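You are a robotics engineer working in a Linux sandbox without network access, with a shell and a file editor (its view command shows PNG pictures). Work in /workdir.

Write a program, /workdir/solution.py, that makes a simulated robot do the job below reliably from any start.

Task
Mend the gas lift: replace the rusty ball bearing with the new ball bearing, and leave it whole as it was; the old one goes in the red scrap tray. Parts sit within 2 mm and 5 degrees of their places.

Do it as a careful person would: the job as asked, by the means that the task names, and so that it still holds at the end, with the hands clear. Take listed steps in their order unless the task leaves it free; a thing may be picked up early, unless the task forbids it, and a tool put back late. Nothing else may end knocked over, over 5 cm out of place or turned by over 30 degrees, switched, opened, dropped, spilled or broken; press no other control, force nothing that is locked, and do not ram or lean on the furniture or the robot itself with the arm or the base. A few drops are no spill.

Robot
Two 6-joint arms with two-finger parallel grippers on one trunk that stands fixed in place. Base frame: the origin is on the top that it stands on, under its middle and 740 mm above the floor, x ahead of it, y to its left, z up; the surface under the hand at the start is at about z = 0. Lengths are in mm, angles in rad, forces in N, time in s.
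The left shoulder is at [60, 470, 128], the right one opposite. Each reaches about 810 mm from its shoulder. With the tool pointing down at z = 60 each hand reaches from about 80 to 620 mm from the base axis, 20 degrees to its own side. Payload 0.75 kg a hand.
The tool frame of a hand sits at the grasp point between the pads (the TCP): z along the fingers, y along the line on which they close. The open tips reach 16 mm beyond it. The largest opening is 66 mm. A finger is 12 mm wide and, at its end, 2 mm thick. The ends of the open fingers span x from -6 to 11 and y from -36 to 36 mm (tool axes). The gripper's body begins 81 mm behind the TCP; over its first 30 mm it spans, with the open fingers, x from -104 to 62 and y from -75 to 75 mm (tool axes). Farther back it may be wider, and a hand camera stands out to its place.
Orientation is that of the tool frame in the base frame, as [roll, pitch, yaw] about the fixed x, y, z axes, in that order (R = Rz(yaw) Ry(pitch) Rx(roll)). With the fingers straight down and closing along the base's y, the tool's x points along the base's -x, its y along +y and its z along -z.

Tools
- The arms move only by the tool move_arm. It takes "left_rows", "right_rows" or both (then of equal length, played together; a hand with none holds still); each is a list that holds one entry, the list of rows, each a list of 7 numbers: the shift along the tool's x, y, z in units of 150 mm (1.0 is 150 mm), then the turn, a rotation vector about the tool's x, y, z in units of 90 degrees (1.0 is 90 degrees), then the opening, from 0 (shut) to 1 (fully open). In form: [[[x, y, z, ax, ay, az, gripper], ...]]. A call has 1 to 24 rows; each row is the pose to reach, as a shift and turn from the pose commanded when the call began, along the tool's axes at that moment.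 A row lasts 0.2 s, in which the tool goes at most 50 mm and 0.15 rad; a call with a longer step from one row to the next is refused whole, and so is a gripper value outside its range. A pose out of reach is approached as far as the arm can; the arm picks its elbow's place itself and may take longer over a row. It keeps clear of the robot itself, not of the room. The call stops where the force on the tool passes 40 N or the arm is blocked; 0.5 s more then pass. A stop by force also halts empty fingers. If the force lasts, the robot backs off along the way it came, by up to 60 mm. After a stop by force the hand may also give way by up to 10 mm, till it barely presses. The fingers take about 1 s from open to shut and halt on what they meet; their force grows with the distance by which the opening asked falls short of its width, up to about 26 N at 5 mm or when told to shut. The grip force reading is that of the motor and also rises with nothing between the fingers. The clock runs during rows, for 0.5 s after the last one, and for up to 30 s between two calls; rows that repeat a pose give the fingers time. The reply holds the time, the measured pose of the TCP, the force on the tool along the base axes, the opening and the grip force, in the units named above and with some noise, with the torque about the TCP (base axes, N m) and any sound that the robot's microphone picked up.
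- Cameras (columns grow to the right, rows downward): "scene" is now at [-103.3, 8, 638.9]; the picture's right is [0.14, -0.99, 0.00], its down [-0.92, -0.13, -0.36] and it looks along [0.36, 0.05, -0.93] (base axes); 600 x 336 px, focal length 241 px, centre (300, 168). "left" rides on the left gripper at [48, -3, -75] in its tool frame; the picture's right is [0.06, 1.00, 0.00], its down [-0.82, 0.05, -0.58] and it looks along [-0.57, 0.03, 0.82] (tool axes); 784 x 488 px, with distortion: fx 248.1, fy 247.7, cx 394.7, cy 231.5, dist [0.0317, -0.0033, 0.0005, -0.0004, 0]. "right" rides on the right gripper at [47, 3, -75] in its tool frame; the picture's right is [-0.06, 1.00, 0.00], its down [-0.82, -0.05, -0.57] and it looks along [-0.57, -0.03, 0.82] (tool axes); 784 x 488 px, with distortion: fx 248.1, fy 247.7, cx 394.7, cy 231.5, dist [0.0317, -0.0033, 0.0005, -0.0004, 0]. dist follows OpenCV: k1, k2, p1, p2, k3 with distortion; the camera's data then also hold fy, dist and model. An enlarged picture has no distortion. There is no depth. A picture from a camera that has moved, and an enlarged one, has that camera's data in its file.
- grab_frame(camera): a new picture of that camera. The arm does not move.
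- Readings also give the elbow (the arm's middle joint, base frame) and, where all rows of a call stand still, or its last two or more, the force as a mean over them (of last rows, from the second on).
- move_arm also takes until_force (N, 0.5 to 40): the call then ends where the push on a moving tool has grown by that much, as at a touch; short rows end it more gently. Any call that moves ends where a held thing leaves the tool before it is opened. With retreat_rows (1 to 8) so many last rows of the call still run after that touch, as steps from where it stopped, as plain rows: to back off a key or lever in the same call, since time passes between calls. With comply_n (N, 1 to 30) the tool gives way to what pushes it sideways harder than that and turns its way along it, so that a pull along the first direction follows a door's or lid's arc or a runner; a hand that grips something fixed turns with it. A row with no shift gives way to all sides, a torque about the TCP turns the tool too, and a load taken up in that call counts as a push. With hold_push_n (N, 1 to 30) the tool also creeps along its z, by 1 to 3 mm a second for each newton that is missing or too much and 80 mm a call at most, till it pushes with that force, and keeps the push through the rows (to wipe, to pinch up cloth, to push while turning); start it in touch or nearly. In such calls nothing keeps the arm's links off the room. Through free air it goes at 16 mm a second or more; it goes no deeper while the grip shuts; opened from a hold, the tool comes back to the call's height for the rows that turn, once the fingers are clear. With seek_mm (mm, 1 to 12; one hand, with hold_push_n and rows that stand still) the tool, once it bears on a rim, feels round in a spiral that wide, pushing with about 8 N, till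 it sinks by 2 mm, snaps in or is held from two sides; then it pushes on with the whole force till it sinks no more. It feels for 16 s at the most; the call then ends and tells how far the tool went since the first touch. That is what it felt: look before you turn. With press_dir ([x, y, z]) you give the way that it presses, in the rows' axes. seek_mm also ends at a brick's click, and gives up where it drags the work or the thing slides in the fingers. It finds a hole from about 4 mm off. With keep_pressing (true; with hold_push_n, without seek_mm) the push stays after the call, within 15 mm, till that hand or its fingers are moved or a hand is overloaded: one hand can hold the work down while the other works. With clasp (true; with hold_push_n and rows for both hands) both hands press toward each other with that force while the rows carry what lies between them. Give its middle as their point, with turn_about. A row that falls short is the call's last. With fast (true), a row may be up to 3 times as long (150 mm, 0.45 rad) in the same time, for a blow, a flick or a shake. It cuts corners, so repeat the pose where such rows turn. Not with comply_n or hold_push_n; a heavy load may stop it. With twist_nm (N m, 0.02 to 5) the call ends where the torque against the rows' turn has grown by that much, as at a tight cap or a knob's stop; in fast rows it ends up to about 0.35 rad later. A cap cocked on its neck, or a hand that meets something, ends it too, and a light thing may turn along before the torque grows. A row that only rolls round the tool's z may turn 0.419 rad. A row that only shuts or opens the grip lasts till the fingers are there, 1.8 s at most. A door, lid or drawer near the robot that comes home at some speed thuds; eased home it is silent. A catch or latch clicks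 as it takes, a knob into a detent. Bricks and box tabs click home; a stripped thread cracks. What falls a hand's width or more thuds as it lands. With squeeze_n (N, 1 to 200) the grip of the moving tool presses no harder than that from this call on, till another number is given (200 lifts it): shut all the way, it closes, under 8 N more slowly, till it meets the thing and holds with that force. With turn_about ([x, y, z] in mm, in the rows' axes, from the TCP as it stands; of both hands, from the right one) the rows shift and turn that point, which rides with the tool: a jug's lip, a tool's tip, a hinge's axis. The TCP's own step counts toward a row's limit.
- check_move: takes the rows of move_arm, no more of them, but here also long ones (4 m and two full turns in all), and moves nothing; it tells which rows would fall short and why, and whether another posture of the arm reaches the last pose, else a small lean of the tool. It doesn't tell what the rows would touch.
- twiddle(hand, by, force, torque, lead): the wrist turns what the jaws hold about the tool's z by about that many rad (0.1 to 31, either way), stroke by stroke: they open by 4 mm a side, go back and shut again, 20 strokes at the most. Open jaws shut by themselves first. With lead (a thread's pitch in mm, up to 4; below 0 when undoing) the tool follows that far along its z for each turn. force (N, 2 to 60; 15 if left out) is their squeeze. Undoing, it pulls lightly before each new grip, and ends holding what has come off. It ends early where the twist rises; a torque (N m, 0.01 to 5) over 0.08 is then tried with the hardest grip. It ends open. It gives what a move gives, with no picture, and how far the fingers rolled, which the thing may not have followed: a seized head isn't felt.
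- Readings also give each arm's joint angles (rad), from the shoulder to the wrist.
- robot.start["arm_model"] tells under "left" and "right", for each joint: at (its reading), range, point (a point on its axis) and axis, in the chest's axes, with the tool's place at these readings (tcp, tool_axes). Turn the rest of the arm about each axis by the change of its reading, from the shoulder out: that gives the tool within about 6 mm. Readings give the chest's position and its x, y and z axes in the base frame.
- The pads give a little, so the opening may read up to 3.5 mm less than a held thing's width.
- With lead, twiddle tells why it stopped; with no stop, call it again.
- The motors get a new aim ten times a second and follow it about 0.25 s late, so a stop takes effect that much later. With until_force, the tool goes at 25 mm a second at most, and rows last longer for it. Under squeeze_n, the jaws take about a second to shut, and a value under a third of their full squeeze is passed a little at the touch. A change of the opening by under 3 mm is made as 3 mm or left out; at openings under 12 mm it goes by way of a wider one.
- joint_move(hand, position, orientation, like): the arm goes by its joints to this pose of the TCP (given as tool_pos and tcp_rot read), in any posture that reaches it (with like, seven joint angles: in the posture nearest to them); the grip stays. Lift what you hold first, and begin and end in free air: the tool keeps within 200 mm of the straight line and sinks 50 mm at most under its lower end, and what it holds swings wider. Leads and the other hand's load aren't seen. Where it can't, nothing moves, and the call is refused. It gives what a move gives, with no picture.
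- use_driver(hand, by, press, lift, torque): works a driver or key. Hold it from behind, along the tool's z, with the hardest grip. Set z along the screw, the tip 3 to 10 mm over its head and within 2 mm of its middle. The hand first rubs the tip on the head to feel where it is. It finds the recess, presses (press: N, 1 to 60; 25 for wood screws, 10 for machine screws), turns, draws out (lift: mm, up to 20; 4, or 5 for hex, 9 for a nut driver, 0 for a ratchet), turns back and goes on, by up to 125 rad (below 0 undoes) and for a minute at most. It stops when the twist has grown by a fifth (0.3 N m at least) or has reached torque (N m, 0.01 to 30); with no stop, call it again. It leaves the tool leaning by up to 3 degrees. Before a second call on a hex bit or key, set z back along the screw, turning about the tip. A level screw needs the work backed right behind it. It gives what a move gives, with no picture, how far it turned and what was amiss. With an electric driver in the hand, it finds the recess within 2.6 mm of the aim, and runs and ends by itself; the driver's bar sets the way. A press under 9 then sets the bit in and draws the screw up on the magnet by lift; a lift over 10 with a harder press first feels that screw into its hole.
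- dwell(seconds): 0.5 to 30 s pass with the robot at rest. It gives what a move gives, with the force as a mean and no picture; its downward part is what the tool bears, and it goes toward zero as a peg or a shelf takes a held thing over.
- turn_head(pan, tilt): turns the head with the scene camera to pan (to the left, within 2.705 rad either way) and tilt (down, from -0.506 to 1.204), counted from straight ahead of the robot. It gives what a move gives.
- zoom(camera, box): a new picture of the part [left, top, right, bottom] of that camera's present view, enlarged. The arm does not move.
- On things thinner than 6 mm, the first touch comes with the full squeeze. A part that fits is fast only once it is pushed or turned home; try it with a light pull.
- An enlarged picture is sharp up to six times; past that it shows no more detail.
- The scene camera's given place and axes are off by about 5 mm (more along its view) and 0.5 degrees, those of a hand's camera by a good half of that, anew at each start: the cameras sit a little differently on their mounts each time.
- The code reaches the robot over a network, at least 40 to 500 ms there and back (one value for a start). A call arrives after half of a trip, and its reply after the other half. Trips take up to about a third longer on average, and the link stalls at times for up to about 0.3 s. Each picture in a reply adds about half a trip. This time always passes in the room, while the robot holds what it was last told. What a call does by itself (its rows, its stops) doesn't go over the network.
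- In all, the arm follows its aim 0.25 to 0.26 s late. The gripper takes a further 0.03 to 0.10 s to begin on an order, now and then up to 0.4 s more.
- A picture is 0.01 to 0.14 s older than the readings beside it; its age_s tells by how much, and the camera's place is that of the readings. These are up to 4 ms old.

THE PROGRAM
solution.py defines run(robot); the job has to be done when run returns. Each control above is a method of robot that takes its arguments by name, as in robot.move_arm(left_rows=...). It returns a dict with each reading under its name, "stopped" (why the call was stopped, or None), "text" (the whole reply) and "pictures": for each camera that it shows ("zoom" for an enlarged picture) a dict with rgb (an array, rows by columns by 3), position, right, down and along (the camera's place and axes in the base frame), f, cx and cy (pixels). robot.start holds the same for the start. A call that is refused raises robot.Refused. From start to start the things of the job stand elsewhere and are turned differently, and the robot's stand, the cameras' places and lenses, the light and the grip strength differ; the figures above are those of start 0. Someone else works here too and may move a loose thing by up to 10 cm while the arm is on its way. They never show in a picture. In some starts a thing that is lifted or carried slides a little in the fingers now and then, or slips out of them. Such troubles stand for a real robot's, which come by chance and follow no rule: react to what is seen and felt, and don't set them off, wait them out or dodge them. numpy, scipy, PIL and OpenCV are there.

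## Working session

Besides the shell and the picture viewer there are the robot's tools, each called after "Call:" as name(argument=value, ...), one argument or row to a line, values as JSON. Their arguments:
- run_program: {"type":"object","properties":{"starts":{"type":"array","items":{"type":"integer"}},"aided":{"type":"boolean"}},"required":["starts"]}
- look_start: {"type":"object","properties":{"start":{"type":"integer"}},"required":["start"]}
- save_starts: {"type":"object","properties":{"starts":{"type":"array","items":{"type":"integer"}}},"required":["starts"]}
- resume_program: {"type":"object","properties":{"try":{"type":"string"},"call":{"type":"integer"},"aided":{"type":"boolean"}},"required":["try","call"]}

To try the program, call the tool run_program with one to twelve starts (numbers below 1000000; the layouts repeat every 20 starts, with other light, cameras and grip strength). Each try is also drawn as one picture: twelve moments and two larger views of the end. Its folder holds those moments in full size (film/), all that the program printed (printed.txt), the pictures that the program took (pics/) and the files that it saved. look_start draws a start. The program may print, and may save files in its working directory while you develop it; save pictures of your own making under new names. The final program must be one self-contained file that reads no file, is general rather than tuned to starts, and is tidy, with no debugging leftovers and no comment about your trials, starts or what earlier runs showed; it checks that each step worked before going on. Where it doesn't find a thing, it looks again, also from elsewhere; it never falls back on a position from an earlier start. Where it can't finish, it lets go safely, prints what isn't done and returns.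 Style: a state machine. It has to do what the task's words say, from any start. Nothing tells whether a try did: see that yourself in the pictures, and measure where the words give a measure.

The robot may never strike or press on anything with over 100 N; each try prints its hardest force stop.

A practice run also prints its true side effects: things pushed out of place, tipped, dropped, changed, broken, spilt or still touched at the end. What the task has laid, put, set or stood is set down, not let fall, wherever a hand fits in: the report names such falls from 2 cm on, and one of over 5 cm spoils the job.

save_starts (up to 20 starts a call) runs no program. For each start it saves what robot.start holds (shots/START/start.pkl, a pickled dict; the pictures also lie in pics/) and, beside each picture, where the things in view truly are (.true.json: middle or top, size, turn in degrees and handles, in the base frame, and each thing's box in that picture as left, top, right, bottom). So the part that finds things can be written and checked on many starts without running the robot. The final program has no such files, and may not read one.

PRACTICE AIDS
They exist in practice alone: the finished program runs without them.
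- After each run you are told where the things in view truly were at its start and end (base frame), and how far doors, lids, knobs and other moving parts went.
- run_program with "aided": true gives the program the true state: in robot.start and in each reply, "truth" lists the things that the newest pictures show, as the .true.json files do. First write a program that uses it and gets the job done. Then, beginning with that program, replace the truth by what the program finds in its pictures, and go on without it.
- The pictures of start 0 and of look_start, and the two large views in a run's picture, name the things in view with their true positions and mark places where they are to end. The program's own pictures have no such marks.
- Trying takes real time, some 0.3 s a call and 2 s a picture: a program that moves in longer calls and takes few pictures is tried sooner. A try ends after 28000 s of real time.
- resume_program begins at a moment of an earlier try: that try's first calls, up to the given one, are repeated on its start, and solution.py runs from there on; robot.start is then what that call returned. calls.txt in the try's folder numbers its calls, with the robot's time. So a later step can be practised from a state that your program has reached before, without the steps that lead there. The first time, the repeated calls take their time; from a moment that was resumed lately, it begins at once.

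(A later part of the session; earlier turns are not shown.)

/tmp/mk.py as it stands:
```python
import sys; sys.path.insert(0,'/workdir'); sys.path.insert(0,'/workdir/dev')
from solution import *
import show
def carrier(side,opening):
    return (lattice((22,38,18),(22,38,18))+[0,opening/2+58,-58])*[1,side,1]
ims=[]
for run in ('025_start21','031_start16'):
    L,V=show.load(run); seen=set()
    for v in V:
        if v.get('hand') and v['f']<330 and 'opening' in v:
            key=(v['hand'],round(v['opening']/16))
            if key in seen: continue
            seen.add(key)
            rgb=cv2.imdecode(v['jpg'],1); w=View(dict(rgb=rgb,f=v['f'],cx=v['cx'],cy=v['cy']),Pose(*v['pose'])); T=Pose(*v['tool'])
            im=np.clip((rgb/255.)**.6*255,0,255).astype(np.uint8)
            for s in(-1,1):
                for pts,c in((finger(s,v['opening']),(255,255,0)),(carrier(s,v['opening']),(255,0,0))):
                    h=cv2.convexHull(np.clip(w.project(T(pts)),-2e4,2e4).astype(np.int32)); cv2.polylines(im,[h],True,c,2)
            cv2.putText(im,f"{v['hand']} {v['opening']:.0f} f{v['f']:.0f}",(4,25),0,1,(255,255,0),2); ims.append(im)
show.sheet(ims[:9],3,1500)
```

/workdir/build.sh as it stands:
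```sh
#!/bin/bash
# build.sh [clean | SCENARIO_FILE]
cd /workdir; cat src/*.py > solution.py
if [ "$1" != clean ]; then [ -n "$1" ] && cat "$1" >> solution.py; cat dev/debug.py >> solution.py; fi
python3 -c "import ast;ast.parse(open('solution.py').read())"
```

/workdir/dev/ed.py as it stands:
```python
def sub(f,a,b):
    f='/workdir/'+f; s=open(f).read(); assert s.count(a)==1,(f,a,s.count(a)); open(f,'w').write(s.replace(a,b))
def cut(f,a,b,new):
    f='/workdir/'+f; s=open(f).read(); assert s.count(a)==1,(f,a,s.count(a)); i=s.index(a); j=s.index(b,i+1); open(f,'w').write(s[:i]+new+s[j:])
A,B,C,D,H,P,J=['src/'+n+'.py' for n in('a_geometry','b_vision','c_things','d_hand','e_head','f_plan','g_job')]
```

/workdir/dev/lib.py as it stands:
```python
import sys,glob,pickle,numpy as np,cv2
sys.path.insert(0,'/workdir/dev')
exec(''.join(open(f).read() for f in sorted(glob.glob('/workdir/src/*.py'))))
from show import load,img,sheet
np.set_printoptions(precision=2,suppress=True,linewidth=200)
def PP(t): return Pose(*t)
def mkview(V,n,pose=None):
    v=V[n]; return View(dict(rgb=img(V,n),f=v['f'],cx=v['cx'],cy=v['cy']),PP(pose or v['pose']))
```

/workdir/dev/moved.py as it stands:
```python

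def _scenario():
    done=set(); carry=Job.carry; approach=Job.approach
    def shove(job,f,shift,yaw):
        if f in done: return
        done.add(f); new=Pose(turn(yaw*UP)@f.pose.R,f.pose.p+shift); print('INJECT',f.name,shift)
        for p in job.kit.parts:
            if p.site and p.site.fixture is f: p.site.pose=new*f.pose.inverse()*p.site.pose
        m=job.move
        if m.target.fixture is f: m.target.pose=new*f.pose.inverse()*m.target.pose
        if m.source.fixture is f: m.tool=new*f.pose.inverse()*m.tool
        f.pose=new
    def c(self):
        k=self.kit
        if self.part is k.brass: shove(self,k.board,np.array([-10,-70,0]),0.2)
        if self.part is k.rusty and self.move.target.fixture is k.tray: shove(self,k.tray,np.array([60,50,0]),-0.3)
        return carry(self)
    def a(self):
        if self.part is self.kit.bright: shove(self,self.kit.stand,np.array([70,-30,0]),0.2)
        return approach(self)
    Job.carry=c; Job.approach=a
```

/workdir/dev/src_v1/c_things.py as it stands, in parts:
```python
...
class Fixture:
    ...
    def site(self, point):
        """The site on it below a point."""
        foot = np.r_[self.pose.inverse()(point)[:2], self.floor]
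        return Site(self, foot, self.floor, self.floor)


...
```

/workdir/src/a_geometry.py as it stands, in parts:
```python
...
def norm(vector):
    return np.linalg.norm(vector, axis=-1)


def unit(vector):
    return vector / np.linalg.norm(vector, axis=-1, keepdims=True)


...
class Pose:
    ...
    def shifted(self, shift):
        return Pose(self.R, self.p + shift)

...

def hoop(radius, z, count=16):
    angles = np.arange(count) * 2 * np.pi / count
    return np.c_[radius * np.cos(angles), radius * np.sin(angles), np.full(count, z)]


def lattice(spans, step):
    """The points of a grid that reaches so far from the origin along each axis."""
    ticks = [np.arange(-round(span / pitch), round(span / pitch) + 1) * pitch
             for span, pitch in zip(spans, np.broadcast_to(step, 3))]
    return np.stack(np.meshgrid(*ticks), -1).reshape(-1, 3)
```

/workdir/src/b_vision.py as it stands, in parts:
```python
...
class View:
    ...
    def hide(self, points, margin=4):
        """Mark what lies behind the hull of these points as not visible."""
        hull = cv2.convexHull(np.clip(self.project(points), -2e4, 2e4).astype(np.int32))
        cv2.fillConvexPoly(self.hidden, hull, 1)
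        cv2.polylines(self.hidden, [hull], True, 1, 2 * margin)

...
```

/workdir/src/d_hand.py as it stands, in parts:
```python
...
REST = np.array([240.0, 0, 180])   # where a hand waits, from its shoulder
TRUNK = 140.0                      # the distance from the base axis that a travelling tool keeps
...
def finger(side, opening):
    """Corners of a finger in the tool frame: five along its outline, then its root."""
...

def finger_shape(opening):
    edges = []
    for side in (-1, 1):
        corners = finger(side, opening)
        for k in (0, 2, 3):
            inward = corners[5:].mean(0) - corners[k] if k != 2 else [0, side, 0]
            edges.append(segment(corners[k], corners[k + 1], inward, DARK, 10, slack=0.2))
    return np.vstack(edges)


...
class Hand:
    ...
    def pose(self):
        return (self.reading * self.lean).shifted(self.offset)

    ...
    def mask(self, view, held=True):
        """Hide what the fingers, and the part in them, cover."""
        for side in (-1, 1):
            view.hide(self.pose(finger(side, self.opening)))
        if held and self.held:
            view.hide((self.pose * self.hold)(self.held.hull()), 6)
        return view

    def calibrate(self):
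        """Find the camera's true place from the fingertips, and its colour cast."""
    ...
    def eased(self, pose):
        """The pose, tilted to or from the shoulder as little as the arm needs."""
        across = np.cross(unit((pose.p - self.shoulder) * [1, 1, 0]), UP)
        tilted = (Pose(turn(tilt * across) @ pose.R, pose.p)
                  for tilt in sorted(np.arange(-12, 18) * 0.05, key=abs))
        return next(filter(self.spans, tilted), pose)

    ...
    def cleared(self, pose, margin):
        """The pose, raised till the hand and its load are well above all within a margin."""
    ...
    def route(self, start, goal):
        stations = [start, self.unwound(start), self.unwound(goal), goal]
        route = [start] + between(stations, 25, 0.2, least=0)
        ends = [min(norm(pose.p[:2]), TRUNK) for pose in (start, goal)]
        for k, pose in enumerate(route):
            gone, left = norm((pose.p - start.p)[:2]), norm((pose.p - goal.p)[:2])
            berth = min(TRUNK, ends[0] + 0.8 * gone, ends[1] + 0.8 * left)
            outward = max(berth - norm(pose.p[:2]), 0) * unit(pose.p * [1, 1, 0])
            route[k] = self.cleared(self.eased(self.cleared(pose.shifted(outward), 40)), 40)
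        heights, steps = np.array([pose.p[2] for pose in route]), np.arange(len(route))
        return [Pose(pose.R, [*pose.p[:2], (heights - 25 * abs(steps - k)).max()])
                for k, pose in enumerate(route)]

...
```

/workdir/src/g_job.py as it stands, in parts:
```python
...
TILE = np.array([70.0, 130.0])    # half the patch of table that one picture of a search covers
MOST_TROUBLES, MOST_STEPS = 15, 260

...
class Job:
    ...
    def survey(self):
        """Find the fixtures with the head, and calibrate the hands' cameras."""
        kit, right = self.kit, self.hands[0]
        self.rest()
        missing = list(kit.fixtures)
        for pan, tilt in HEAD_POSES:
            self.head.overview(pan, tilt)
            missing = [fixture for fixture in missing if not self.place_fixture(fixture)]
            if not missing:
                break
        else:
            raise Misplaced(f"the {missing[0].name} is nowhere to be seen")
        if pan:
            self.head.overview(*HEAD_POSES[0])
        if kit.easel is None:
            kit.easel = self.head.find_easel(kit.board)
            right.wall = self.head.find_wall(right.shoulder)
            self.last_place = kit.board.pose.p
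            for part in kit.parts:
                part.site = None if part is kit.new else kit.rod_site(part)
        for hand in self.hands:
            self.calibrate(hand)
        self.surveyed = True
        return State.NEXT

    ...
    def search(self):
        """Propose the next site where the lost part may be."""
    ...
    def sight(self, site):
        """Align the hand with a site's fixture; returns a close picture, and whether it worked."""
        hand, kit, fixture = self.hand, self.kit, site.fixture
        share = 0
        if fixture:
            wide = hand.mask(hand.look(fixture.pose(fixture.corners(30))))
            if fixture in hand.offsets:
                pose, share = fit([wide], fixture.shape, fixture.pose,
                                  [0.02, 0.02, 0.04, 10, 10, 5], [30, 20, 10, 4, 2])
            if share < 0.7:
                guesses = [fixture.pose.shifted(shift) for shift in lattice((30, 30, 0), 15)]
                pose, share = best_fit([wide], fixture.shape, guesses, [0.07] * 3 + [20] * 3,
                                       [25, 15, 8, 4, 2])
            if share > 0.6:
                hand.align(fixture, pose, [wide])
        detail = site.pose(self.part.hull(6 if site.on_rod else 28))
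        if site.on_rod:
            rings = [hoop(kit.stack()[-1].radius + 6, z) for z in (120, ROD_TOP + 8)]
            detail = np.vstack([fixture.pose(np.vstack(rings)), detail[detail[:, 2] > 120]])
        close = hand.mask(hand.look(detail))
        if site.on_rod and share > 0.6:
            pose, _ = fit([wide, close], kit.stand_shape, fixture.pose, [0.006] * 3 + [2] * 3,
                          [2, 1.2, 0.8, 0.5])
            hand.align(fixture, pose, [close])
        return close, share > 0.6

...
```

View /workdir/m.png

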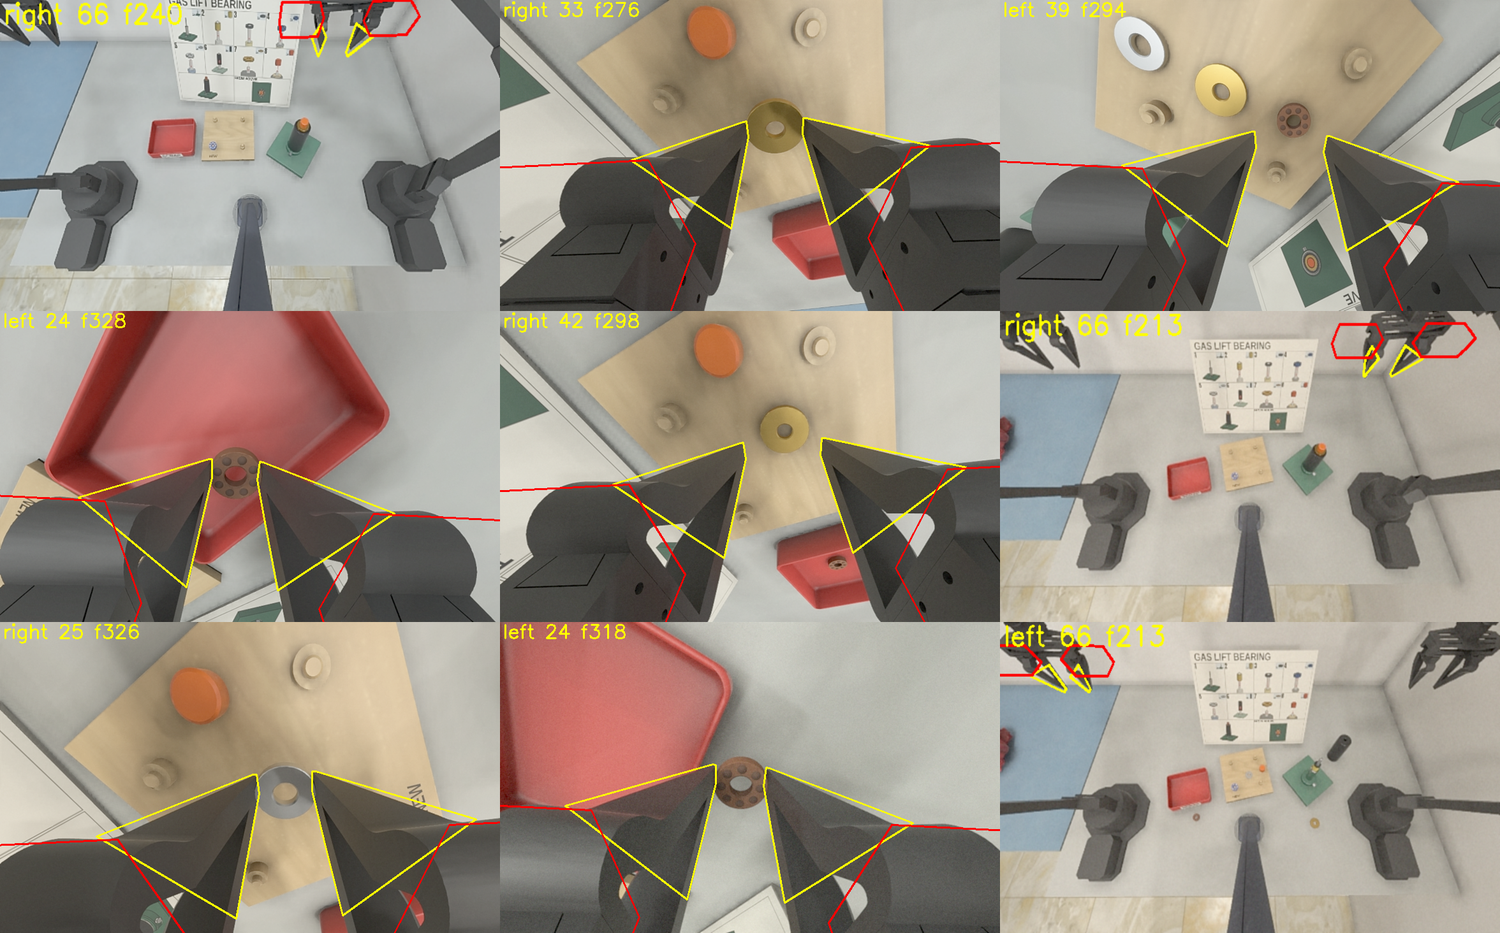

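```bash
cd /workdir && cat > /tmp/e3.py <<'E'
import sys; sys.path.insert(0,'/workdir/dev')
from ed import *
sub(D,'''def finger_shape(opening):''','''def carrier(side, opening):
    """Corners of the block that carries a finger, in the tool frame."""
    return lattice((22, 27, 18), (22, 27, 18)) + [0, side * (opening / 2 + 27), -58]


def finger_shape(opening):''')
sub(D,'''            view.hide(self.pose(finger(side, self.opening)))
''','''            view.hide(self.pose(finger(side, self.opening)))
            view.hide(self.pose(carrier(side, self.opening)))
''')
cut(D,'''        ends = [min(norm(pose.p[:2]), TRUNK)''','''        heights, steps =''','''        route = skirting(skirting(route, self.shoulder, REST[0]), np.zeros(3), TRUNK)
        route = [self.cleared(self.eased(self.cleared(pose, 40)), 40) for pose in route]
''')
sub(A,'''def hoop(radius''','''def skirting(path, centre, distance):
    """A path, pushed out to keep a distance from an upright axis as far as its ends allow."""
    places = np.array([pose.p - centre for pose in path]) * [1, 1, 0]
    berths = np.min([norm(end) + 0.8 * norm(places - end) for end in places[[0, -1]]], 0)
    pushes = np.maximum(np.minimum(berths, distance) - norm(places), 0)
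    return [pose.shifted(push * unit(place)) for pose, push, place in zip(path, pushes, places)]


def hoop(radius''')
sub(J,'''        share = 0
        if fixture:
''','''        share, aligned = 0, False
        if fixture:
''')
sub(J,'''            if share > 0.6:
                hand.align''','''            aligned = share > 0.6 and norm((pose.p - fixture.pose.p) * [1, 1, 2]) < 45
            if aligned:
                hand.align''')
sub(J,'''        if site.on_rod and share > 0.6:''','''        if site.on_rod and aligned:''')
sub(J,'''        return close, share > 0.6''','''        return close, aligned''')
sub(J,'''        for hand in self.hands:
            hand.offsets.pop(fixture, None)
''','')
sub(J,'''        for hand in self.hands:
            self.calibrate(hand)
''','''        for hand in self.hands:
            hand.offset, hand.offsets = np.zeros(3), {}
            self.calibrate(hand)
''')
E
python3 /tmp/e3.py && ./build.sh clean && sed -i '/^def carrier/,+1d' /tmp/mk.py && sed -i "s/v\['f'\]<330/250<v['f']<345/; s/ims\[:9\],3,1500/ims[:6],3,1400/" /tmp/mk.py && python3 /tmp/mk.py
```

```text
(no output)
```

View /workdir/m.png

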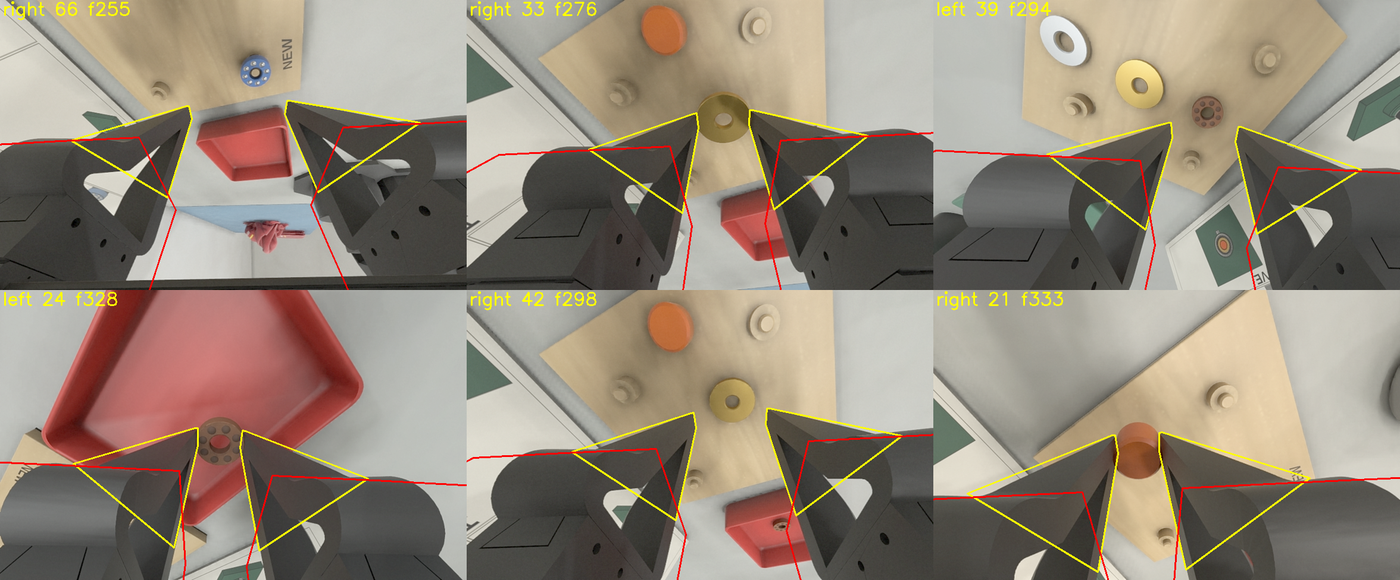

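```bash
cd /workdir && sed -i 's|lattice((22, 27, 18), (22, 27, 18)) + \[0, side \* (opening / 2 + 27), -58\]|lattice((22, 26, 18), (22, 26, 18)) + [0, side * (opening / 2 + 30), -58]|' src/d_hand.py && grep -n "22, 26" src/d_hand.py && ./build.sh clean && (cd dev && python3 mock.py | grep -c FAIL); ./build.sh dev/moved.py
```

```text
43:    return lattice((22, 26, 18), (22, 26, 18)) + [0, side * (opening / 2 + 30), -58]
0
```

Call:
run_program(
  starts=[20,27,28,30,31,32],
)

```text
start 20: the program ran to its end; ended at 539 s after 510 calls; force stops 0; side effects: none; picture: runs/032_start20/film.png
truly, at the start (base frame, mm): gas lift stand middle [18.0, -154.0, 79.0], turned -79.0 degrees; new ball bearing middle [98.0, 134.0, 27.0], turned -90.0 degrees; lift column middle [18.0, -154.0, 88.0], turned -79.0 degrees; brass end washer middle [18.0, -154.0, 143.0], turned -79.0 degrees; retaining cap middle [18.0, -154.0, 156.0], turned -79.0 degrees; scrap tray top [128.0, 281.0, 4.0], turned -87.0 degrees; red scrap tray middle [128.0, 281.0, 18.0], turned -87.0 degrees; gas lift leaflet middle [363.0, 35.0, 133.0], turned -88.0 degrees
truly, at the end (base frame, mm): gas lift stand middle [18.0, -153.0, 79.0], turned -79.0 degrees; lift column middle [18.0, -153.0, 88.0], turned -81.0 degrees; brass end washer middle [19.0, -154.0, 143.0], turned -79.0 degrees; retaining cap middle [18.0, -153.0, 156.0], turned -81.0 degrees; rusty ball bearing middle [126.0, 276.0, 9.0], turned -101.0 degrees; scrap tray top [128.0, 281.0, 4.0], turned -87.0 degrees; red scrap tray middle [128.0, 281.0, 18.0], turned -87.0 degrees
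Trouble in LINE_UP: the board is not where it was
INJECT stand [ 70 -30   0]
Trouble in APPROACH: the stand is not where it was
INJECT scrap tray [60 50  0]
Trouble in LINE_UP: the scrap tray is not where it was
Done: the new bearing is in, the gas lift is whole, the rusty one is in the tray. real 649 s

start 27: the program ran to its end; ended at 566 s after 479 calls; force stops 0; side effects: none; picture: runs/032_start27/film.png
truly, at the start (base frame, mm): gas lift stand middle [73.0, -264.0, 79.0], turned -102.0 degrees; new ball bearing middle [109.0, 67.0, 27.0], turned -94.0 degrees; lift column middle [73.0, -264.0, 88.0], turned -102.0 degrees; brass end washer middle [73.0, -264.0, 143.0], turned -102.0 degrees; retaining cap middle [73.0, -264.0, 156.0], turned -102.0 degrees; scrap tray top [136.0, 223.0, 4.0], turned -89.0 degrees; red scrap tray middle [136.0, 223.0, 18.0], turned -89.0 degrees
truly, at the end (base frame, mm): gas lift stand middle [73.0, -264.0, 79.0], turned -102.0 degrees; lift column middle [74.0, -264.0, 88.0], turned -99.0 degrees; brass end washer middle [73.0, -265.0, 143.0], turned -95.0 degrees; retaining cap middle [73.0, -264.0, 156.0], turned -101.0 degrees; rusty ball bearing middle [137.0, 224.0, 9.0], turned -102.0 degrees; scrap tray top [136.0, 223.0, 4.0], turned -89.0 degrees; red scrap tray middle [136.0, 223.0, 18.0], turned -89.0 degrees
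Trouble in LINE_UP: the board is not where it was
INJECT stand [ 70 -30   0]
Trouble in APPROACH: the stand is not where it was
INJECT scrap tray [60 50  0]
Trouble in LINE_UP: the scrap tray is not where it was
Done: the new bearing is in, the gas lift is whole, the rusty one is in the tray. real 637 s

start 28: the program ran to its end; ended at 565 s after 459 calls; force stops 0; side effects: none; picture: runs/032_start28/film.png
truly, at the start (base frame, mm): gas lift stand middle [151.0, -248.0, 79.0], turned -68.0 degrees; new ball bearing middle [100.0, 15.0, 27.0], turned -90.0 degrees; lift column middle [151.0, -248.0, 88.0], turned -68.0 degrees; brass end washer middle [151.0, -248.0, 143.0], turned -68.0 degrees; retaining cap middle [151.0, -248.0, 156.0], turned -68.0 degrees; scrap tray top [123.0, 168.0, 4.0], turned -77.0 degrees
truly, at the end (base frame, mm): gas lift stand middle [151.0, -248.0, 79.0], turned -68.0 degrees; lift column middle [151.0, -248.0, 88.0], turned -70.0 degrees; brass end washer middle [151.0, -248.0, 143.0], turned -78.0 degrees; retaining cap middle [151.0, -248.0, 156.0], turned -69.0 degrees; rusty ball bearing middle [128.0, 169.0, 9.0], turned -34.0 degrees; scrap tray top [125.0, 168.0, 4.0], turned -77.0 degrees
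Trouble in LINE_UP: the board is not where it was
INJECT stand [ 70 -30   0]
Trouble in APPROACH: the stand is not where it was
INJECT scrap tray [60 50  0]
Trouble in LINE_UP: the scrap tray is not where it was
Done: the new bearing is in, the gas lift is whole, the rusty one is in the tray. real 594 s

start 30: the program ran to its end; ended at 565 s after 549 calls; force stops 0; side effects: none; picture: runs/032_start30/film.png
truly, at the start (base frame, mm): gas lift stand middle [124.0, -214.0, 79.0], turned -54.0 degrees; new ball bearing middle [143.0, 125.0, 27.0], turned -88.0 degrees; lift column middle [124.0, -214.0, 88.0], turned -54.0 degrees; brass end washer middle [124.0, -214.0, 143.0], turned -54.0 degrees; retaining cap middle [124.0, -214.0, 156.0], turned -54.0 degrees; scrap tray top [167.0, 276.0, 4.0], turned -93.0 degrees; red scrap tray middle [167.0, 276.0, 18.0], turned -93.0 degrees
truly, at the end (base frame, mm): gas lift stand middle [124.0, -213.0, 79.0], turned -54.0 degrees; lift column middle [124.0, -213.0, 88.0], turned -51.0 degrees; brass end washer middle [123.0, -214.0, 143.0], turned -52.0 degrees; retaining cap middle [124.0, -213.0, 156.0], turned -53.0 degrees; rusty ball bearing middle [167.0, 279.0, 9.0], turned -27.0 degrees; scrap tray top [167.0, 276.0, 4.0], turned -93.0 degrees; red scrap tray middle [167.0, 276.0, 18.0], turned -93.0 degrees
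Trouble in LINE_UP: the board is not where it was
INJECT stand [ 70 -30   0]
Trouble in APPROACH: the stand is not where it was
INJECT scrap tray [60 50  0]
Trouble in LINE_UP: the scrap tray is not where it was
Done: the new bearing is in, the gas lift is whole, the rusty one is in the tray. real 632 s

start 31: the program ran to its end; ended at 616 s after 495 calls; force stops 0; side effects: none; picture: runs/032_start31/film.png
truly, at the start (base frame, mm): gas lift stand middle [211.0, -219.0, 79.0], turned -93.0 degrees; new ball bearing middle [145.0, 36.0, 27.0], turned -86.0 degrees; lift column middle [211.0, -219.0, 88.0], turned -93.0 degrees; brass end washer middle [211.0, -219.0, 143.0], turned -93.0 degrees; retaining cap middle [211.0, -219.0, 156.0], turned -93.0 degrees; scrap tray top [194.0, 233.0, 4.0], turned -73.0 degrees; red scrap tray middle [194.0, 233.0, 18.0], turned -73.0 degrees; gas lift leaflet middle [422.0, 6.0, 133.0], turned -93.0 degrees; bearing board middle [198.0, -10.0, 14.0], turned -86.0 degrees
truly, at the end (base frame, mm): gas lift stand middle [211.0, -219.0, 79.0], turned -93.0 degrees; lift column middle [211.0, -218.0, 88.0], turned -94.0 degrees; brass end washer middle [211.0, -219.0, 143.0], turned -91.0 degrees; retaining cap middle [211.0, -219.0, 156.0], turned -93.0 degrees; rusty ball bearing middle [193.0, 238.0, 9.0], turned -49.0 degrees; scrap tray top [194.0, 233.0, 4.0], turned -73.0 degrees; red scrap tray middle [194.0, 233.0, 18.0], turned -73.0 degrees
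Trouble in LINE_UP: the board is not where it was
INJECT stand [ 70 -30   0]
Trouble in APPROACH: the stand is not where it was
INJECT scrap tray [60 50  0]
Trouble in LINE_UP: the scrap tray is not where it was
Done: the new bearing is in, the gas lift is whole, the rusty one is in the tray. real 698 s

start 32: the program ran to its end; ended at 563 s after 514 calls; force stops 0; side effects: none; picture: runs/032_start32/film.png
truly, at the start (base frame, mm): gas lift stand middle [170.0, -305.0, 79.0], turned -159.0 degrees; new ball bearing middle [147.0, 16.0, 27.0], turned -89.0 degrees; lift column middle [170.0, -305.0, 88.0], turned -159.0 degrees; brass end washer middle [170.0, -305.0, 143.0], turned -159.0 degrees; retaining cap middle [170.0, -305.0, 156.0], turned -159.0 degrees; scrap tray top [111.0, 166.0, 4.0], turned -93.0 degrees; gas lift leaflet middle [419.0, -76.0, 133.0], turned -94.0 degrees
truly, at the end (base frame, mm): gas lift stand middle [170.0, -305.0, 79.0], turned -159.0 degrees; lift column middle [170.0, -304.0, 88.0], turned -153.0 degrees; brass end washer middle [170.0, -305.0, 143.0], turned -154.0 degrees; retaining cap middle [170.0, -305.0, 156.0], turned -159.0 degrees; rusty ball bearing middle [114.0, 164.0, 9.0], turned -135.0 degrees; scrap tray top [111.0, 166.0, 4.0], turned -93.0 degrees
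Trouble in LINE_UP: the board is not where it was
INJECT stand [ 70 -30   0]
Trouble in APPROACH: the stand is not where it was
INJECT scrap tray [60 50  0]
Trouble in LINE_UP: the scrap tray is not where it was
Done: the new bearing is in, the gas lift is whole, the rusty one is in the tray. real 617 s
```

```bash
cd /workdir && python3 - <<'E'
import glob,re,numpy as np,collections
R=collections.defaultdict(list); T=collections.Counter()
for f in sorted(glob.glob('runs/032*/log.txt')):
    st=''
    for l in open(f):
        if l.startswith('=='): st=' '.join(l.split()[1:3])
        if l.startswith('Trouble'): T[l.strip()]+=1
        m=re.search(r'fit#(\d+) (\S+(?: tray\*?)?) \[[\d, ]+\] share (\S+)',l)
        if m and not st.startswith('surv'): R[(m[2],st.split()[0] if m[2][0]=='P' else '')].append(float(m[3]))
for k in sorted(R):
    v=np.sort(R[k]); 
    if k[0][0]!='P' or v[0]<.7: print(k,len(v),v[:9].tolist() if k[0][0]!='P' else v[:4].tolist(),np.median(v))
print(T)
E
python3 dev/sum.py 032 3 | cut -c1-200 | head -30
```

```text
('P:column', 'approach') 12 [0.63, 0.66, 0.67, 0.67] 0.7
('P:column', 'grasp') 12 [0.64, 0.65, 0.67, 0.69] 0.71
('P:column', 'inspect') 12 [0.64, 0.66, 0.67, 0.68] 0.7150000000000001
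('P:column', 'lift') 18 [0.62, 0.62, 0.65, 0.65] 0.685
('P:column', 'line_up') 18 [0.61, 0.61, 0.61, 0.63] 0.74
('P:rusty', 'approach') 23 [0.66, 0.68, 0.83, 0.84] 0.87
('board', '') 55 [0.05, 0.25, 0.33, 0.41, 0.89, 0.91, 0.92, 0.94, 0.95] 1.0
('board*', '') 29 [0.53, 0.65, 0.89, 0.94, 0.94, 0.94, 0.96, 0.97, 1.0] 1.0
('scrap tray', '') 6 [0.96, 0.97, 0.99, 1.0, 1.0, 1.0] 0.995
('scrap tray*', '') 12 [0.17, 0.27, 0.41, 0.44, 0.55, 0.6, 0.98, 0.98, 0.98] 0.79
('stand', '') 114 [0.02, 0.03, 0.04, 0.05, 0.06, 0.35, 0.78, 0.8, 0.81] 1.0
('stand*', '') 30 [0.29, 0.37, 0.55, 0.55, 0.62, 0.63, 0.79, 0.81, 0.82] 0.915
('stand_shape', '') 132 [0.84, 0.85, 0.87, 0.87, 0.88, 0.88, 0.89, 0.89, 0.89] 0.97
Counter({'Trouble in LINE_UP: the board is not where it was': 6, 'Trouble in APPROACH: the stand is not where it was': 6, 'Trouble in LINE_UP: the scrap tray is not where it was': 6})
## 032_start20 finish/-@507 13
  carry/brass@60 INJECT board [-10 -70   0]
  line_up/brass@61 #26 board [29] 0.97 moved [ 9.73 67.76 1.21] [ 0.44 0.44 -11.63]
  line_up/brass@61 Trouble in LINE_UP: the board is not where it was
## 032_start27 finish/-@476 11
  carry/brass@59 INJECT board [-10 -70   0]
  line_up/brass@60 #26 board [29] 0.25 moved [-0.8 59.34 2.45] [ 1.39 1.59 -1.78]
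  line_up/brass@60 #27 board* [29] 0.96 moved [ 8.97 69.22 0.81] [ 0.63 0.29 -11.08]
## 032_start28 finish/-@456 12
  carry/brass@54 INJECT board [-10 -70   0]
  line_up/brass@55 #24 board [27] 0.05 moved [ 7.66 1.37 -2.37] [ 0.04 0. -0.39]
  line_up/brass@55 #25 board* [27] 0.53 moved [ 6.87 29.22 15.33] [ 6.36 13.62 7.21]
## 032_start30 finish/-@546 11
  carry/brass@59 INJECT board [-10 -70   0]
  line_up/brass@60 #26 board [29] 1.00 moved [ 9.02 68.61 0.69] [ 0.97 0.67 -10.98]
  line_up/brass@60 Trouble in LINE_UP: the board is not where it was
## 032_start31 finish/-@492 12
  carry/brass@58 INJECT board [-10 -70   0]
  line_up/brass@59 #26 board [29] 0.41 moved [24.55 23.86 24.22] [ 0.49 1.14 -18.03]
  line_up/brass@59 #27 board* [29] 0.65 moved [21.35 24. 23.46] [ 4.66 -3.11 -17.58]
## 032_start32 finish/-@511 13
  carry/brass@58 INJECT board [-10 -70   0]
  line_up/brass@59 #26 board [29] 0.33 moved [13.92 41.73 15.33] [ 0.44 2.98 -6.48]
  line_up/brass@59 #27 board* [29] 1.00 moved [10.9 68.39 -0.88] [ 1.14 -0.16 -12.7 ]
```

```bash
cd /workdir && sed -i 's/^MOST_TROUBLES, MOST_STEPS = 15, 260/MOST_TROUBLES, MOST_STEPS = 20, 400/' src/g_job.py && grep -n "1100" dev/debug.py | cut -c1-160; sed -i 's/1100/2200/' dev/debug.py; ./build.sh
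```

```text
68:            if _tm.time()-_ctx['t0']>_ctx.get('limit',1100): raise TimeoutError('dev limit')
```

Call:
run_program(
  starts=[40,41,42,43,44,45,46,47,48,49,50,51],
)

```text
start 40: the program ran to its end; ended at 439 s after 420 calls; force stops 0; side effects: none; picture: runs/033_start40/film.png
truly, at the start (base frame, mm): gas lift stand middle [18.0, -154.0, 79.0], turned -79.0 degrees; new ball bearing middle [98.0, 134.0, 27.0], turned -90.0 degrees; lift column middle [18.0, -154.0, 88.0], turned -79.0 degrees; brass end washer middle [18.0, -154.0, 143.0], turned -79.0 degrees; retaining cap middle [18.0, -154.0, 156.0], turned -79.0 degrees; scrap tray top [128.0, 281.0, 4.0], turned -87.0 degrees; red scrap tray middle [128.0, 281.0, 18.0], turned -87.0 degrees
truly, at the end (base frame, mm): gas lift stand middle [18.0, -153.0, 79.0], turned -79.0 degrees; new ball bearing middle [18.0, -153.0, 127.0], turned -80.0 degrees; bright race washer middle [18.0, -153.0, 134.0], turned -81.0 degrees; lift column middle [18.0, -153.0, 88.0], turned -81.0 degrees; brass end washer middle [-11.0, -123.0, 25.0], turned -131.0 degrees; retaining cap middle [148.0, 17.0, 21.0], turned -98.0 degrees; rusty ball bearing middle [126.0, 280.0, 9.0], turned -92.0 degrees; scrap tray top [128.0, 281.0, 4.0], turned -87.0 degrees; red scrap tray middle [128.0, 281.0, 18.0], turned -87.0 degrees
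Trouble in LINE_UP: the brass washer slipped out of the fingers
Trouble in NEXT: there is no way to move the brass washer
Trouble in NEXT: there is no way to move the brass washer
Trouble in NEXT: there is no way to move the brass washer
Not done: not in place on the gas lift: brass washer, retaining cap. real 681 s

start 41: the program ran to its end; ended at 620 s after 459 calls; force stops 0; side effects: none; picture: runs/033_start41/film.png
truly, at the start (base frame, mm): gas lift stand middle [204.0, -151.0, 79.0], turned -124.0 degrees; new ball bearing middle [204.0, 125.0, 27.0], turned -89.0 degrees; lift column middle [204.0, -151.0, 88.0], turned -124.0 degrees; brass end washer middle [204.0, -151.0, 143.0], turned -124.0 degrees; retaining cap middle [204.0, -151.0, 156.0], turned -124.0 degrees; scrap tray top [236.0, 268.0, 4.0], turned -87.0 degrees; red scrap tray middle [236.0, 268.0, 18.0], turned -87.0 degrees; gas lift leaflet middle [473.0, 53.0, 133.0], turned -94.0 degrees; bearing board middle [255.0, 76.0, 14.0], turned -89.0 degrees
truly, at the end (base frame, mm): gas lift stand middle [204.0, -151.0, 79.0], turned -124.0 degrees; new ball bearing middle [204.0, -152.0, 127.0], turned -102.0 degrees; lift column middle [204.0, -151.0, 88.0], turned -124.0 degrees; brass end washer middle [204.0, -151.0, 143.0], turned -123.0 degrees; retaining cap middle [204.0, -151.0, 156.0], turned -124.0 degrees; rusty ball bearing middle [237.0, 263.0, 9.0], turned -109.0 degrees; scrap tray top [236.0, 268.0, 4.0], turned -87.0 degrees; red scrap tray middle [236.0, 268.0, 18.0], turned -87.0 degrees
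Done: the new bearing is in, the gas lift is whole, the rusty one is in the tray. real 840 s

start 42: the program ran to its end; ended at 430 s after 441 calls; force stops 0; side effects: none; picture: runs/033_start42/film.png
truly, at the start (base frame, mm): gas lift stand middle [104.0, -193.0, 79.0], turned -129.0 degrees; new ball bearing middle [152.0, 75.0, 27.0], turned -92.0 degrees; lift column middle [104.0, -193.0, 88.0], turned -129.0 degrees; brass end washer middle [104.0, -193.0, 143.0], turned -129.0 degrees; retaining cap middle [104.0, -193.0, 156.0], turned -129.0 degrees; scrap tray top [180.0, 228.0, 4.0], turned -96.0 degrees; red scrap tray middle [180.0, 228.0, 18.0], turned -96.0 degrees; gas lift leaflet middle [415.0, -28.0, 133.0], turned -88.0 degrees
truly, at the end (base frame, mm): gas lift stand middle [104.0, -193.0, 79.0], turned -129.0 degrees; lift column middle [104.0, -194.0, 88.0], turned -129.0 degrees; brass end washer middle [104.0, -194.0, 143.0], turned -129.0 degrees; retaining cap middle [104.0, -193.0, 156.0], turned -129.0 degrees; rusty ball bearing middle [179.0, 231.0, 9.0], turned -110.0 degrees; scrap tray top [180.0, 228.0, 4.0], turned -96.0 degrees; red scrap tray middle [180.0, 228.0, 18.0], turned -96.0 degrees
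Done: the new bearing is in, the gas lift is whole, the rusty one is in the tray. real 690 s

start 43: the program ran to its end; ended at 499 s after 430 calls; force stops 0; side effects: none; picture: runs/033_start43/film.png
truly, at the start (base frame, mm): gas lift stand middle [108.0, -266.0, 79.0], turned -79.0 degrees; new ball bearing middle [155.0, 64.0, 27.0], turned -90.0 degrees; lift column middle [108.0, -266.0, 88.0], turned -79.0 degrees; brass end washer middle [108.0, -266.0, 143.0], turned -79.0 degrees; retaining cap middle [108.0, -266.0, 156.0], turned -79.0 degrees; scrap tray top [159.0, 233.0, 4.0], turned -75.0 degrees; red scrap tray middle [159.0, 233.0, 18.0], turned -75.0 degrees
truly, at the end (base frame, mm): gas lift stand middle [108.0, -266.0, 79.0], turned -79.0 degrees; lift column middle [108.0, -265.0, 88.0], turned -76.0 degrees; brass end washer middle [108.0, -265.0, 143.0], turned -78.0 degrees; retaining cap middle [108.0, -266.0, 156.0], turned -77.0 degrees; rusty ball bearing middle [163.0, 233.0, 9.0], turned -56.0 degrees; scrap tray top [159.0, 233.0, 4.0], turned -75.0 degrees; red scrap tray middle [159.0, 233.0, 18.0], turned -75.0 degrees
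Done: the new bearing is in, the gas lift is whole, the rusty one is in the tray. real 758 s

start 44: the program ran to its end; ended at 441 s after 425 calls; force stops 0; side effects: none; picture: runs/033_start44/film.png
truly, at the start (base frame, mm): gas lift stand middle [267.0, -285.0, 79.0], turned -111.0 degrees; new ball bearing middle [191.0, 12.0, 27.0], turned -83.0 degrees; lift column middle [267.0, -285.0, 88.0], turned -111.0 degrees; brass end washer middle [267.0, -285.0, 143.0], turned -111.0 degrees; retaining cap middle [267.0, -285.0, 156.0], turned -111.0 degrees; scrap tray top [227.0, 173.0, 4.0], turned -88.0 degrees; gas lift leaflet middle [470.0, -72.0, 133.0], turned -90.0 degrees; red scrap tray middle [227.0, 173.0, 18.0], turned -88.0 degrees
truly, at the end (base frame, mm): gas lift stand middle [267.0, -285.0, 79.0], turned -111.0 degrees; new ball bearing middle [266.0, -285.0, 127.0], turned -117.0 degrees; lift column middle [266.0, -285.0, 88.0], turned -110.0 degrees; brass end washer middle [266.0, -285.0, 143.0], turned -110.0 degrees; retaining cap middle [267.0, -285.0, 156.0], turned -111.0 degrees; rusty ball bearing middle [228.0, 171.0, 9.0], turned -69.0 degrees; scrap tray top [227.0, 173.0, 4.0], turned -88.0 degrees; red scrap tray middle [227.0, 173.0, 18.0], turned -88.0 degrees
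Done: the new bearing is in, the gas lift is whole, the rusty one is in the tray. real 672 s

start 45: the program ran to its end; ended at 475 s after 435 calls; force stops 0; side effects: none; picture: runs/033_start45/film.png
truly, at the start (base frame, mm): gas lift stand middle [162.0, -215.0, 79.0], turned -91.0 degrees; new ball bearing middle [148.0, 26.0, 27.0], turned -90.0 degrees; lift column middle [162.0, -215.0, 88.0], turned -91.0 degrees; brass end washer middle [162.0, -215.0, 143.0], turned -91.0 degrees; retaining cap middle [162.0, -215.0, 156.0], turned -91.0 degrees; scrap tray top [109.0, 229.0, 4.0], turned -63.0 degrees; gas lift leaflet middle [414.0, -45.0, 133.0], turned -90.0 degrees; bearing board middle [198.0, -24.0, 14.0], turned -90.0 degrees; red scrap tray middle [109.0, 229.0, 18.0], turned -63.0 degrees
truly, at the end (base frame, mm): gas lift stand middle [162.0, -215.0, 79.0], turned -91.0 degrees; lift column middle [163.0, -215.0, 88.0], turned -89.0 degrees; brass end washer middle [162.0, -216.0, 143.0], turned -91.0 degrees; retaining cap middle [162.0, -215.0, 156.0], turned -91.0 degrees; rusty ball bearing middle [112.0, 235.0, 9.0], turned -82.0 degrees; scrap tray top [109.0, 229.0, 4.0], turned -63.0 degrees; red scrap tray middle [109.0, 229.0, 18.0], turned -63.0 degrees
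Done: the new bearing is in, the gas lift is whole, the rusty one is in the tray. real 693 s

start 46: the program ran to its end; ended at 512 s after 421 calls; force stops 0; side effects: none; picture: runs/033_start46/film.png
truly, at the start (base frame, mm): gas lift stand middle [155.0, -330.0, 79.0], turned -89.0 degrees; new ball bearing middle [189.0, -17.0, 27.0], turned -81.0 degrees; lift column middle [155.0, -330.0, 88.0], turned -89.0 degrees; brass end washer middle [155.0, -330.0, 143.0], turned -89.0 degrees; retaining cap middle [155.0, -330.0, 156.0], turned -89.0 degrees; scrap tray top [237.0, 181.0, 4.0], turned -74.0 degrees; red scrap tray middle [237.0, 181.0, 18.0], turned -74.0 degrees; gas lift leaflet middle [477.0, -90.0, 133.0], turned -88.0 degrees
truly, at the end (base frame, mm): gas lift stand middle [155.0, -330.0, 79.0], turned -89.0 degrees; lift column middle [156.0, -329.0, 88.0], turned -95.0 degrees; brass end washer middle [155.0, -330.0, 143.0], turned -92.0 degrees; retaining cap middle [155.0, -330.0, 156.0], turned -92.0 degrees; rusty ball bearing middle [236.0, 179.0, 9.0], turned -63.0 degrees; scrap tray top [237.0, 181.0, 4.0], turned -74.0 degrees; red scrap tray middle [237.0, 181.0, 18.0], turned -74.0 degrees
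Done: the new bearing is in, the gas lift is whole, the rusty one is in the tray. real 758 s

start 47: the program ran to its end; ended at 435 s after 408 calls; force stops 0; side effects: none; picture: runs/033_start47/film.png
truly, at the start (base frame, mm): gas lift stand middle [73.0, -264.0, 79.0], turned -102.0 degrees; new ball bearing middle [109.0, 67.0, 27.0], turned -94.0 degrees; lift column middle [73.0, -264.0, 88.0], turned -102.0 degrees; brass end washer middle [73.0, -264.0, 143.0], turned -102.0 degrees; retaining cap middle [73.0, -264.0, 156.0], turned -102.0 degrees; scrap tray top [136.0, 223.0, 4.0], turned -89.0 degrees; red scrap tray middle [136.0, 223.0, 18.0], turned -89.0 degrees
truly, at the end (base frame, mm): gas lift stand middle [73.0, -264.0, 79.0], turned -102.0 degrees; lift column middle [73.0, -264.0, 88.0], turned -95.0 degrees; brass end washer middle [73.0, -265.0, 143.0], turned -100.0 degrees; retaining cap middle [73.0, -264.0, 156.0], turned -131.0 degrees; rusty ball bearing middle [136.0, 224.0, 9.0], turned -99.0 degrees; scrap tray top [136.0, 222.0, 4.0], turned -89.0 degrees; red scrap tray middle [136.0, 222.0, 18.0], turned -89.0 degrees
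Done: the new bearing is in, the gas lift is whole, the rusty one is in the tray. real 685 s

start 48: the program ran to its end; ended at 442 s after 422 calls; force stops 0; side effects: none; picture: runs/033_start48/film.png
truly, at the start (base frame, mm): gas lift stand middle [151.0, -248.0, 79.0], turned -68.0 degrees; new ball bearing middle [100.0, 15.0, 27.0], turned -90.0 degrees; lift column middle [151.0, -248.0, 88.0], turned -68.0 degrees; brass end washer middle [151.0, -248.0, 143.0], turned -68.0 degrees; retaining cap middle [151.0, -248.0, 156.0], turned -68.0 degrees; scrap tray top [123.0, 168.0, 4.0], turned -77.0 degrees; gas lift leaflet middle [375.0, -22.0, 133.0], turned -91.0 degrees; bearing board middle [150.0, -35.0, 14.0], turned -90.0 degrees
truly, at the end (base frame, mm): gas lift stand middle [151.0, -248.0, 79.0], turned -68.0 degrees; lift column middle [152.0, -247.0, 88.0], turned -67.0 degrees; brass end washer middle [151.0, -248.0, 143.0], turned -68.0 degrees; retaining cap middle [151.0, -248.0, 156.0], turned -67.0 degrees; rusty ball bearing middle [124.0, 167.0, 9.0], turned -51.0 degrees; scrap tray top [123.0, 168.0, 4.0], turned -77.0 degrees
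Done: the new bearing is in, the gas lift is whole, the rusty one is in the tray. real 687 s

start 49: the program ran to its end; ended at 573 s after 449 calls; force stops 0; side effects: none; picture: runs/033_start49/film.png
truly, at the start (base frame, mm): gas lift stand middle [180.0, -162.0, 79.0], turned -118.0 degrees; new ball bearing middle [206.0, 124.0, 27.0], turned -91.0 degrees; lift column middle [180.0, -162.0, 88.0], turned -118.0 degrees; brass end washer middle [180.0, -162.0, 143.0], turned -118.0 degrees; retaining cap middle [180.0, -162.0, 156.0], turned -118.0 degrees; scrap tray top [247.0, 266.0, 4.0], turned -83.0 degrees; red scrap tray middle [247.0, 266.0, 18.0], turned -83.0 degrees; gas lift leaflet middle [471.0, 32.0, 133.0], turned -89.0 degrees; bearing board middle [254.0, 72.0, 14.0], turned -91.0 degrees
truly, at the end (base frame, mm): gas lift stand middle [180.0, -162.0, 79.0], turned -118.0 degrees; new ball bearing middle [180.0, -163.0, 127.0], turned -115.0 degrees; lift column middle [179.0, -163.0, 88.0], turned -115.0 degrees; brass end washer middle [180.0, -163.0, 143.0], turned -115.0 degrees; retaining cap middle [180.0, -162.0, 156.0], turned -116.0 degrees; rusty ball bearing middle [245.0, 268.0, 9.0], turned -103.0 degrees; scrap tray top [247.0, 266.0, 4.0], turned -83.0 degrees; red scrap tray middle [247.0, 266.0, 18.0], turned -83.0 degrees
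Done: the new bearing is in, the gas lift is whole, the rusty one is in the tray. real 799 s

start 50: the program ran to its end; ended at 2283 s after 1846 calls; force stops 0; side effects: lift bearing is still touched; picture: runs/033_start50/film.png
truly, at the start (base frame, mm): gas lift stand middle [124.0, -214.0, 79.0], turned -54.0 degrees; new ball bearing middle [143.0, 125.0, 27.0], turned -88.0 degrees; lift column middle [124.0, -214.0, 88.0], turned -54.0 degrees; brass end washer middle [124.0, -214.0, 143.0], turned -54.0 degrees; retaining cap middle [124.0, -214.0, 156.0], turned -54.0 degrees; scrap tray top [167.0, 276.0, 4.0], turned -93.0 degrees; red scrap tray middle [167.0, 276.0, 18.0], turned -93.0 degrees; gas lift leaflet middle [423.0, 21.0, 133.0], turned -94.0 degrees
truly, at the end (base frame, mm): gas lift stand middle [124.0, -214.0, 79.0], turned -54.0 degrees; rod bumper middle [124.0, -214.0, 107.0], turned -54.0 degrees; dark race washer middle [124.0, -214.0, 121.0], turned -54.0 degrees; new ball bearing middle [194.0, 118.0, 52.0], turned -69.0 degrees; bright race washer middle [131.0, 64.0, 15.0], turned -46.0 degrees; lift column middle [238.0, -133.0, 53.0], turned -67.0 degrees; brass end washer middle [230.0, 70.0, 15.0], turned -45.0 degrees; retaining cap middle [198.0, 9.0, 21.0], turned -55.0 degrees; rusty ball bearing middle [167.0, 275.0, 9.0], turned 23.0 degrees; scrap tray top [167.0, 276.0, 4.0], turned -93.0 degrees; bearing board middle [195.0, 76.0, 14.0], turned -88.0 degrees; red scrap tray middle [167.0, 276.0, 18.0], turned -93.0 degrees; gas lift leaflet middle [423.0, 21.0, 133.0], turned -94.0 degrees
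Trouble in LINE_UP: something lies where the rusty bearing was to wait
Traceback (most recent call last):
TimeoutError: dev limit real 2201 s

start 51: the program ran to its end; ended at 648 s after 456 calls; force stops 0; side effects: none; picture: runs/033_start51/film.png
truly, at the start (base frame, mm): gas lift stand middle [211.0, -219.0, 79.0], turned -93.0 degrees; new ball bearing middle [145.0, 36.0, 27.0], turned -86.0 degrees; lift column middle [211.0, -219.0, 88.0], turned -93.0 degrees; brass end washer middle [211.0, -219.0, 143.0], turned -93.0 degrees; retaining cap middle [211.0, -219.0, 156.0], turned -93.0 degrees; scrap tray top [194.0, 233.0, 4.0], turned -73.0 degrees; red scrap tray middle [194.0, 233.0, 18.0], turned -73.0 degrees; gas lift leaflet middle [422.0, 6.0, 133.0], turned -93.0 degrees; bearing board middle [198.0, -10.0, 14.0], turned -86.0 degrees
truly, at the end (base frame, mm): gas lift stand middle [211.0, -219.0, 79.0], turned -93.0 degrees; lift column middle [211.0, -219.0, 88.0], turned -92.0 degrees; brass end washer middle [211.0, -219.0, 143.0], turned -92.0 degrees; retaining cap middle [211.0, -219.0, 156.0], turned -91.0 degrees; rusty ball bearing middle [196.0, 236.0, 9.0], turned -59.0 degrees; scrap tray top [194.0, 233.0, 4.0], turned -73.0 degrees; red scrap tray middle [194.0, 233.0, 18.0], turned -73.0 degrees
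Trouble in LINE_UP: something lies where the rusty bearing was to wait
Trouble in APPROACH: the retaining cap is not where it was
Done: the new bearing is in, the gas lift is whole, the rusty one is in the tray. real 873 s
```

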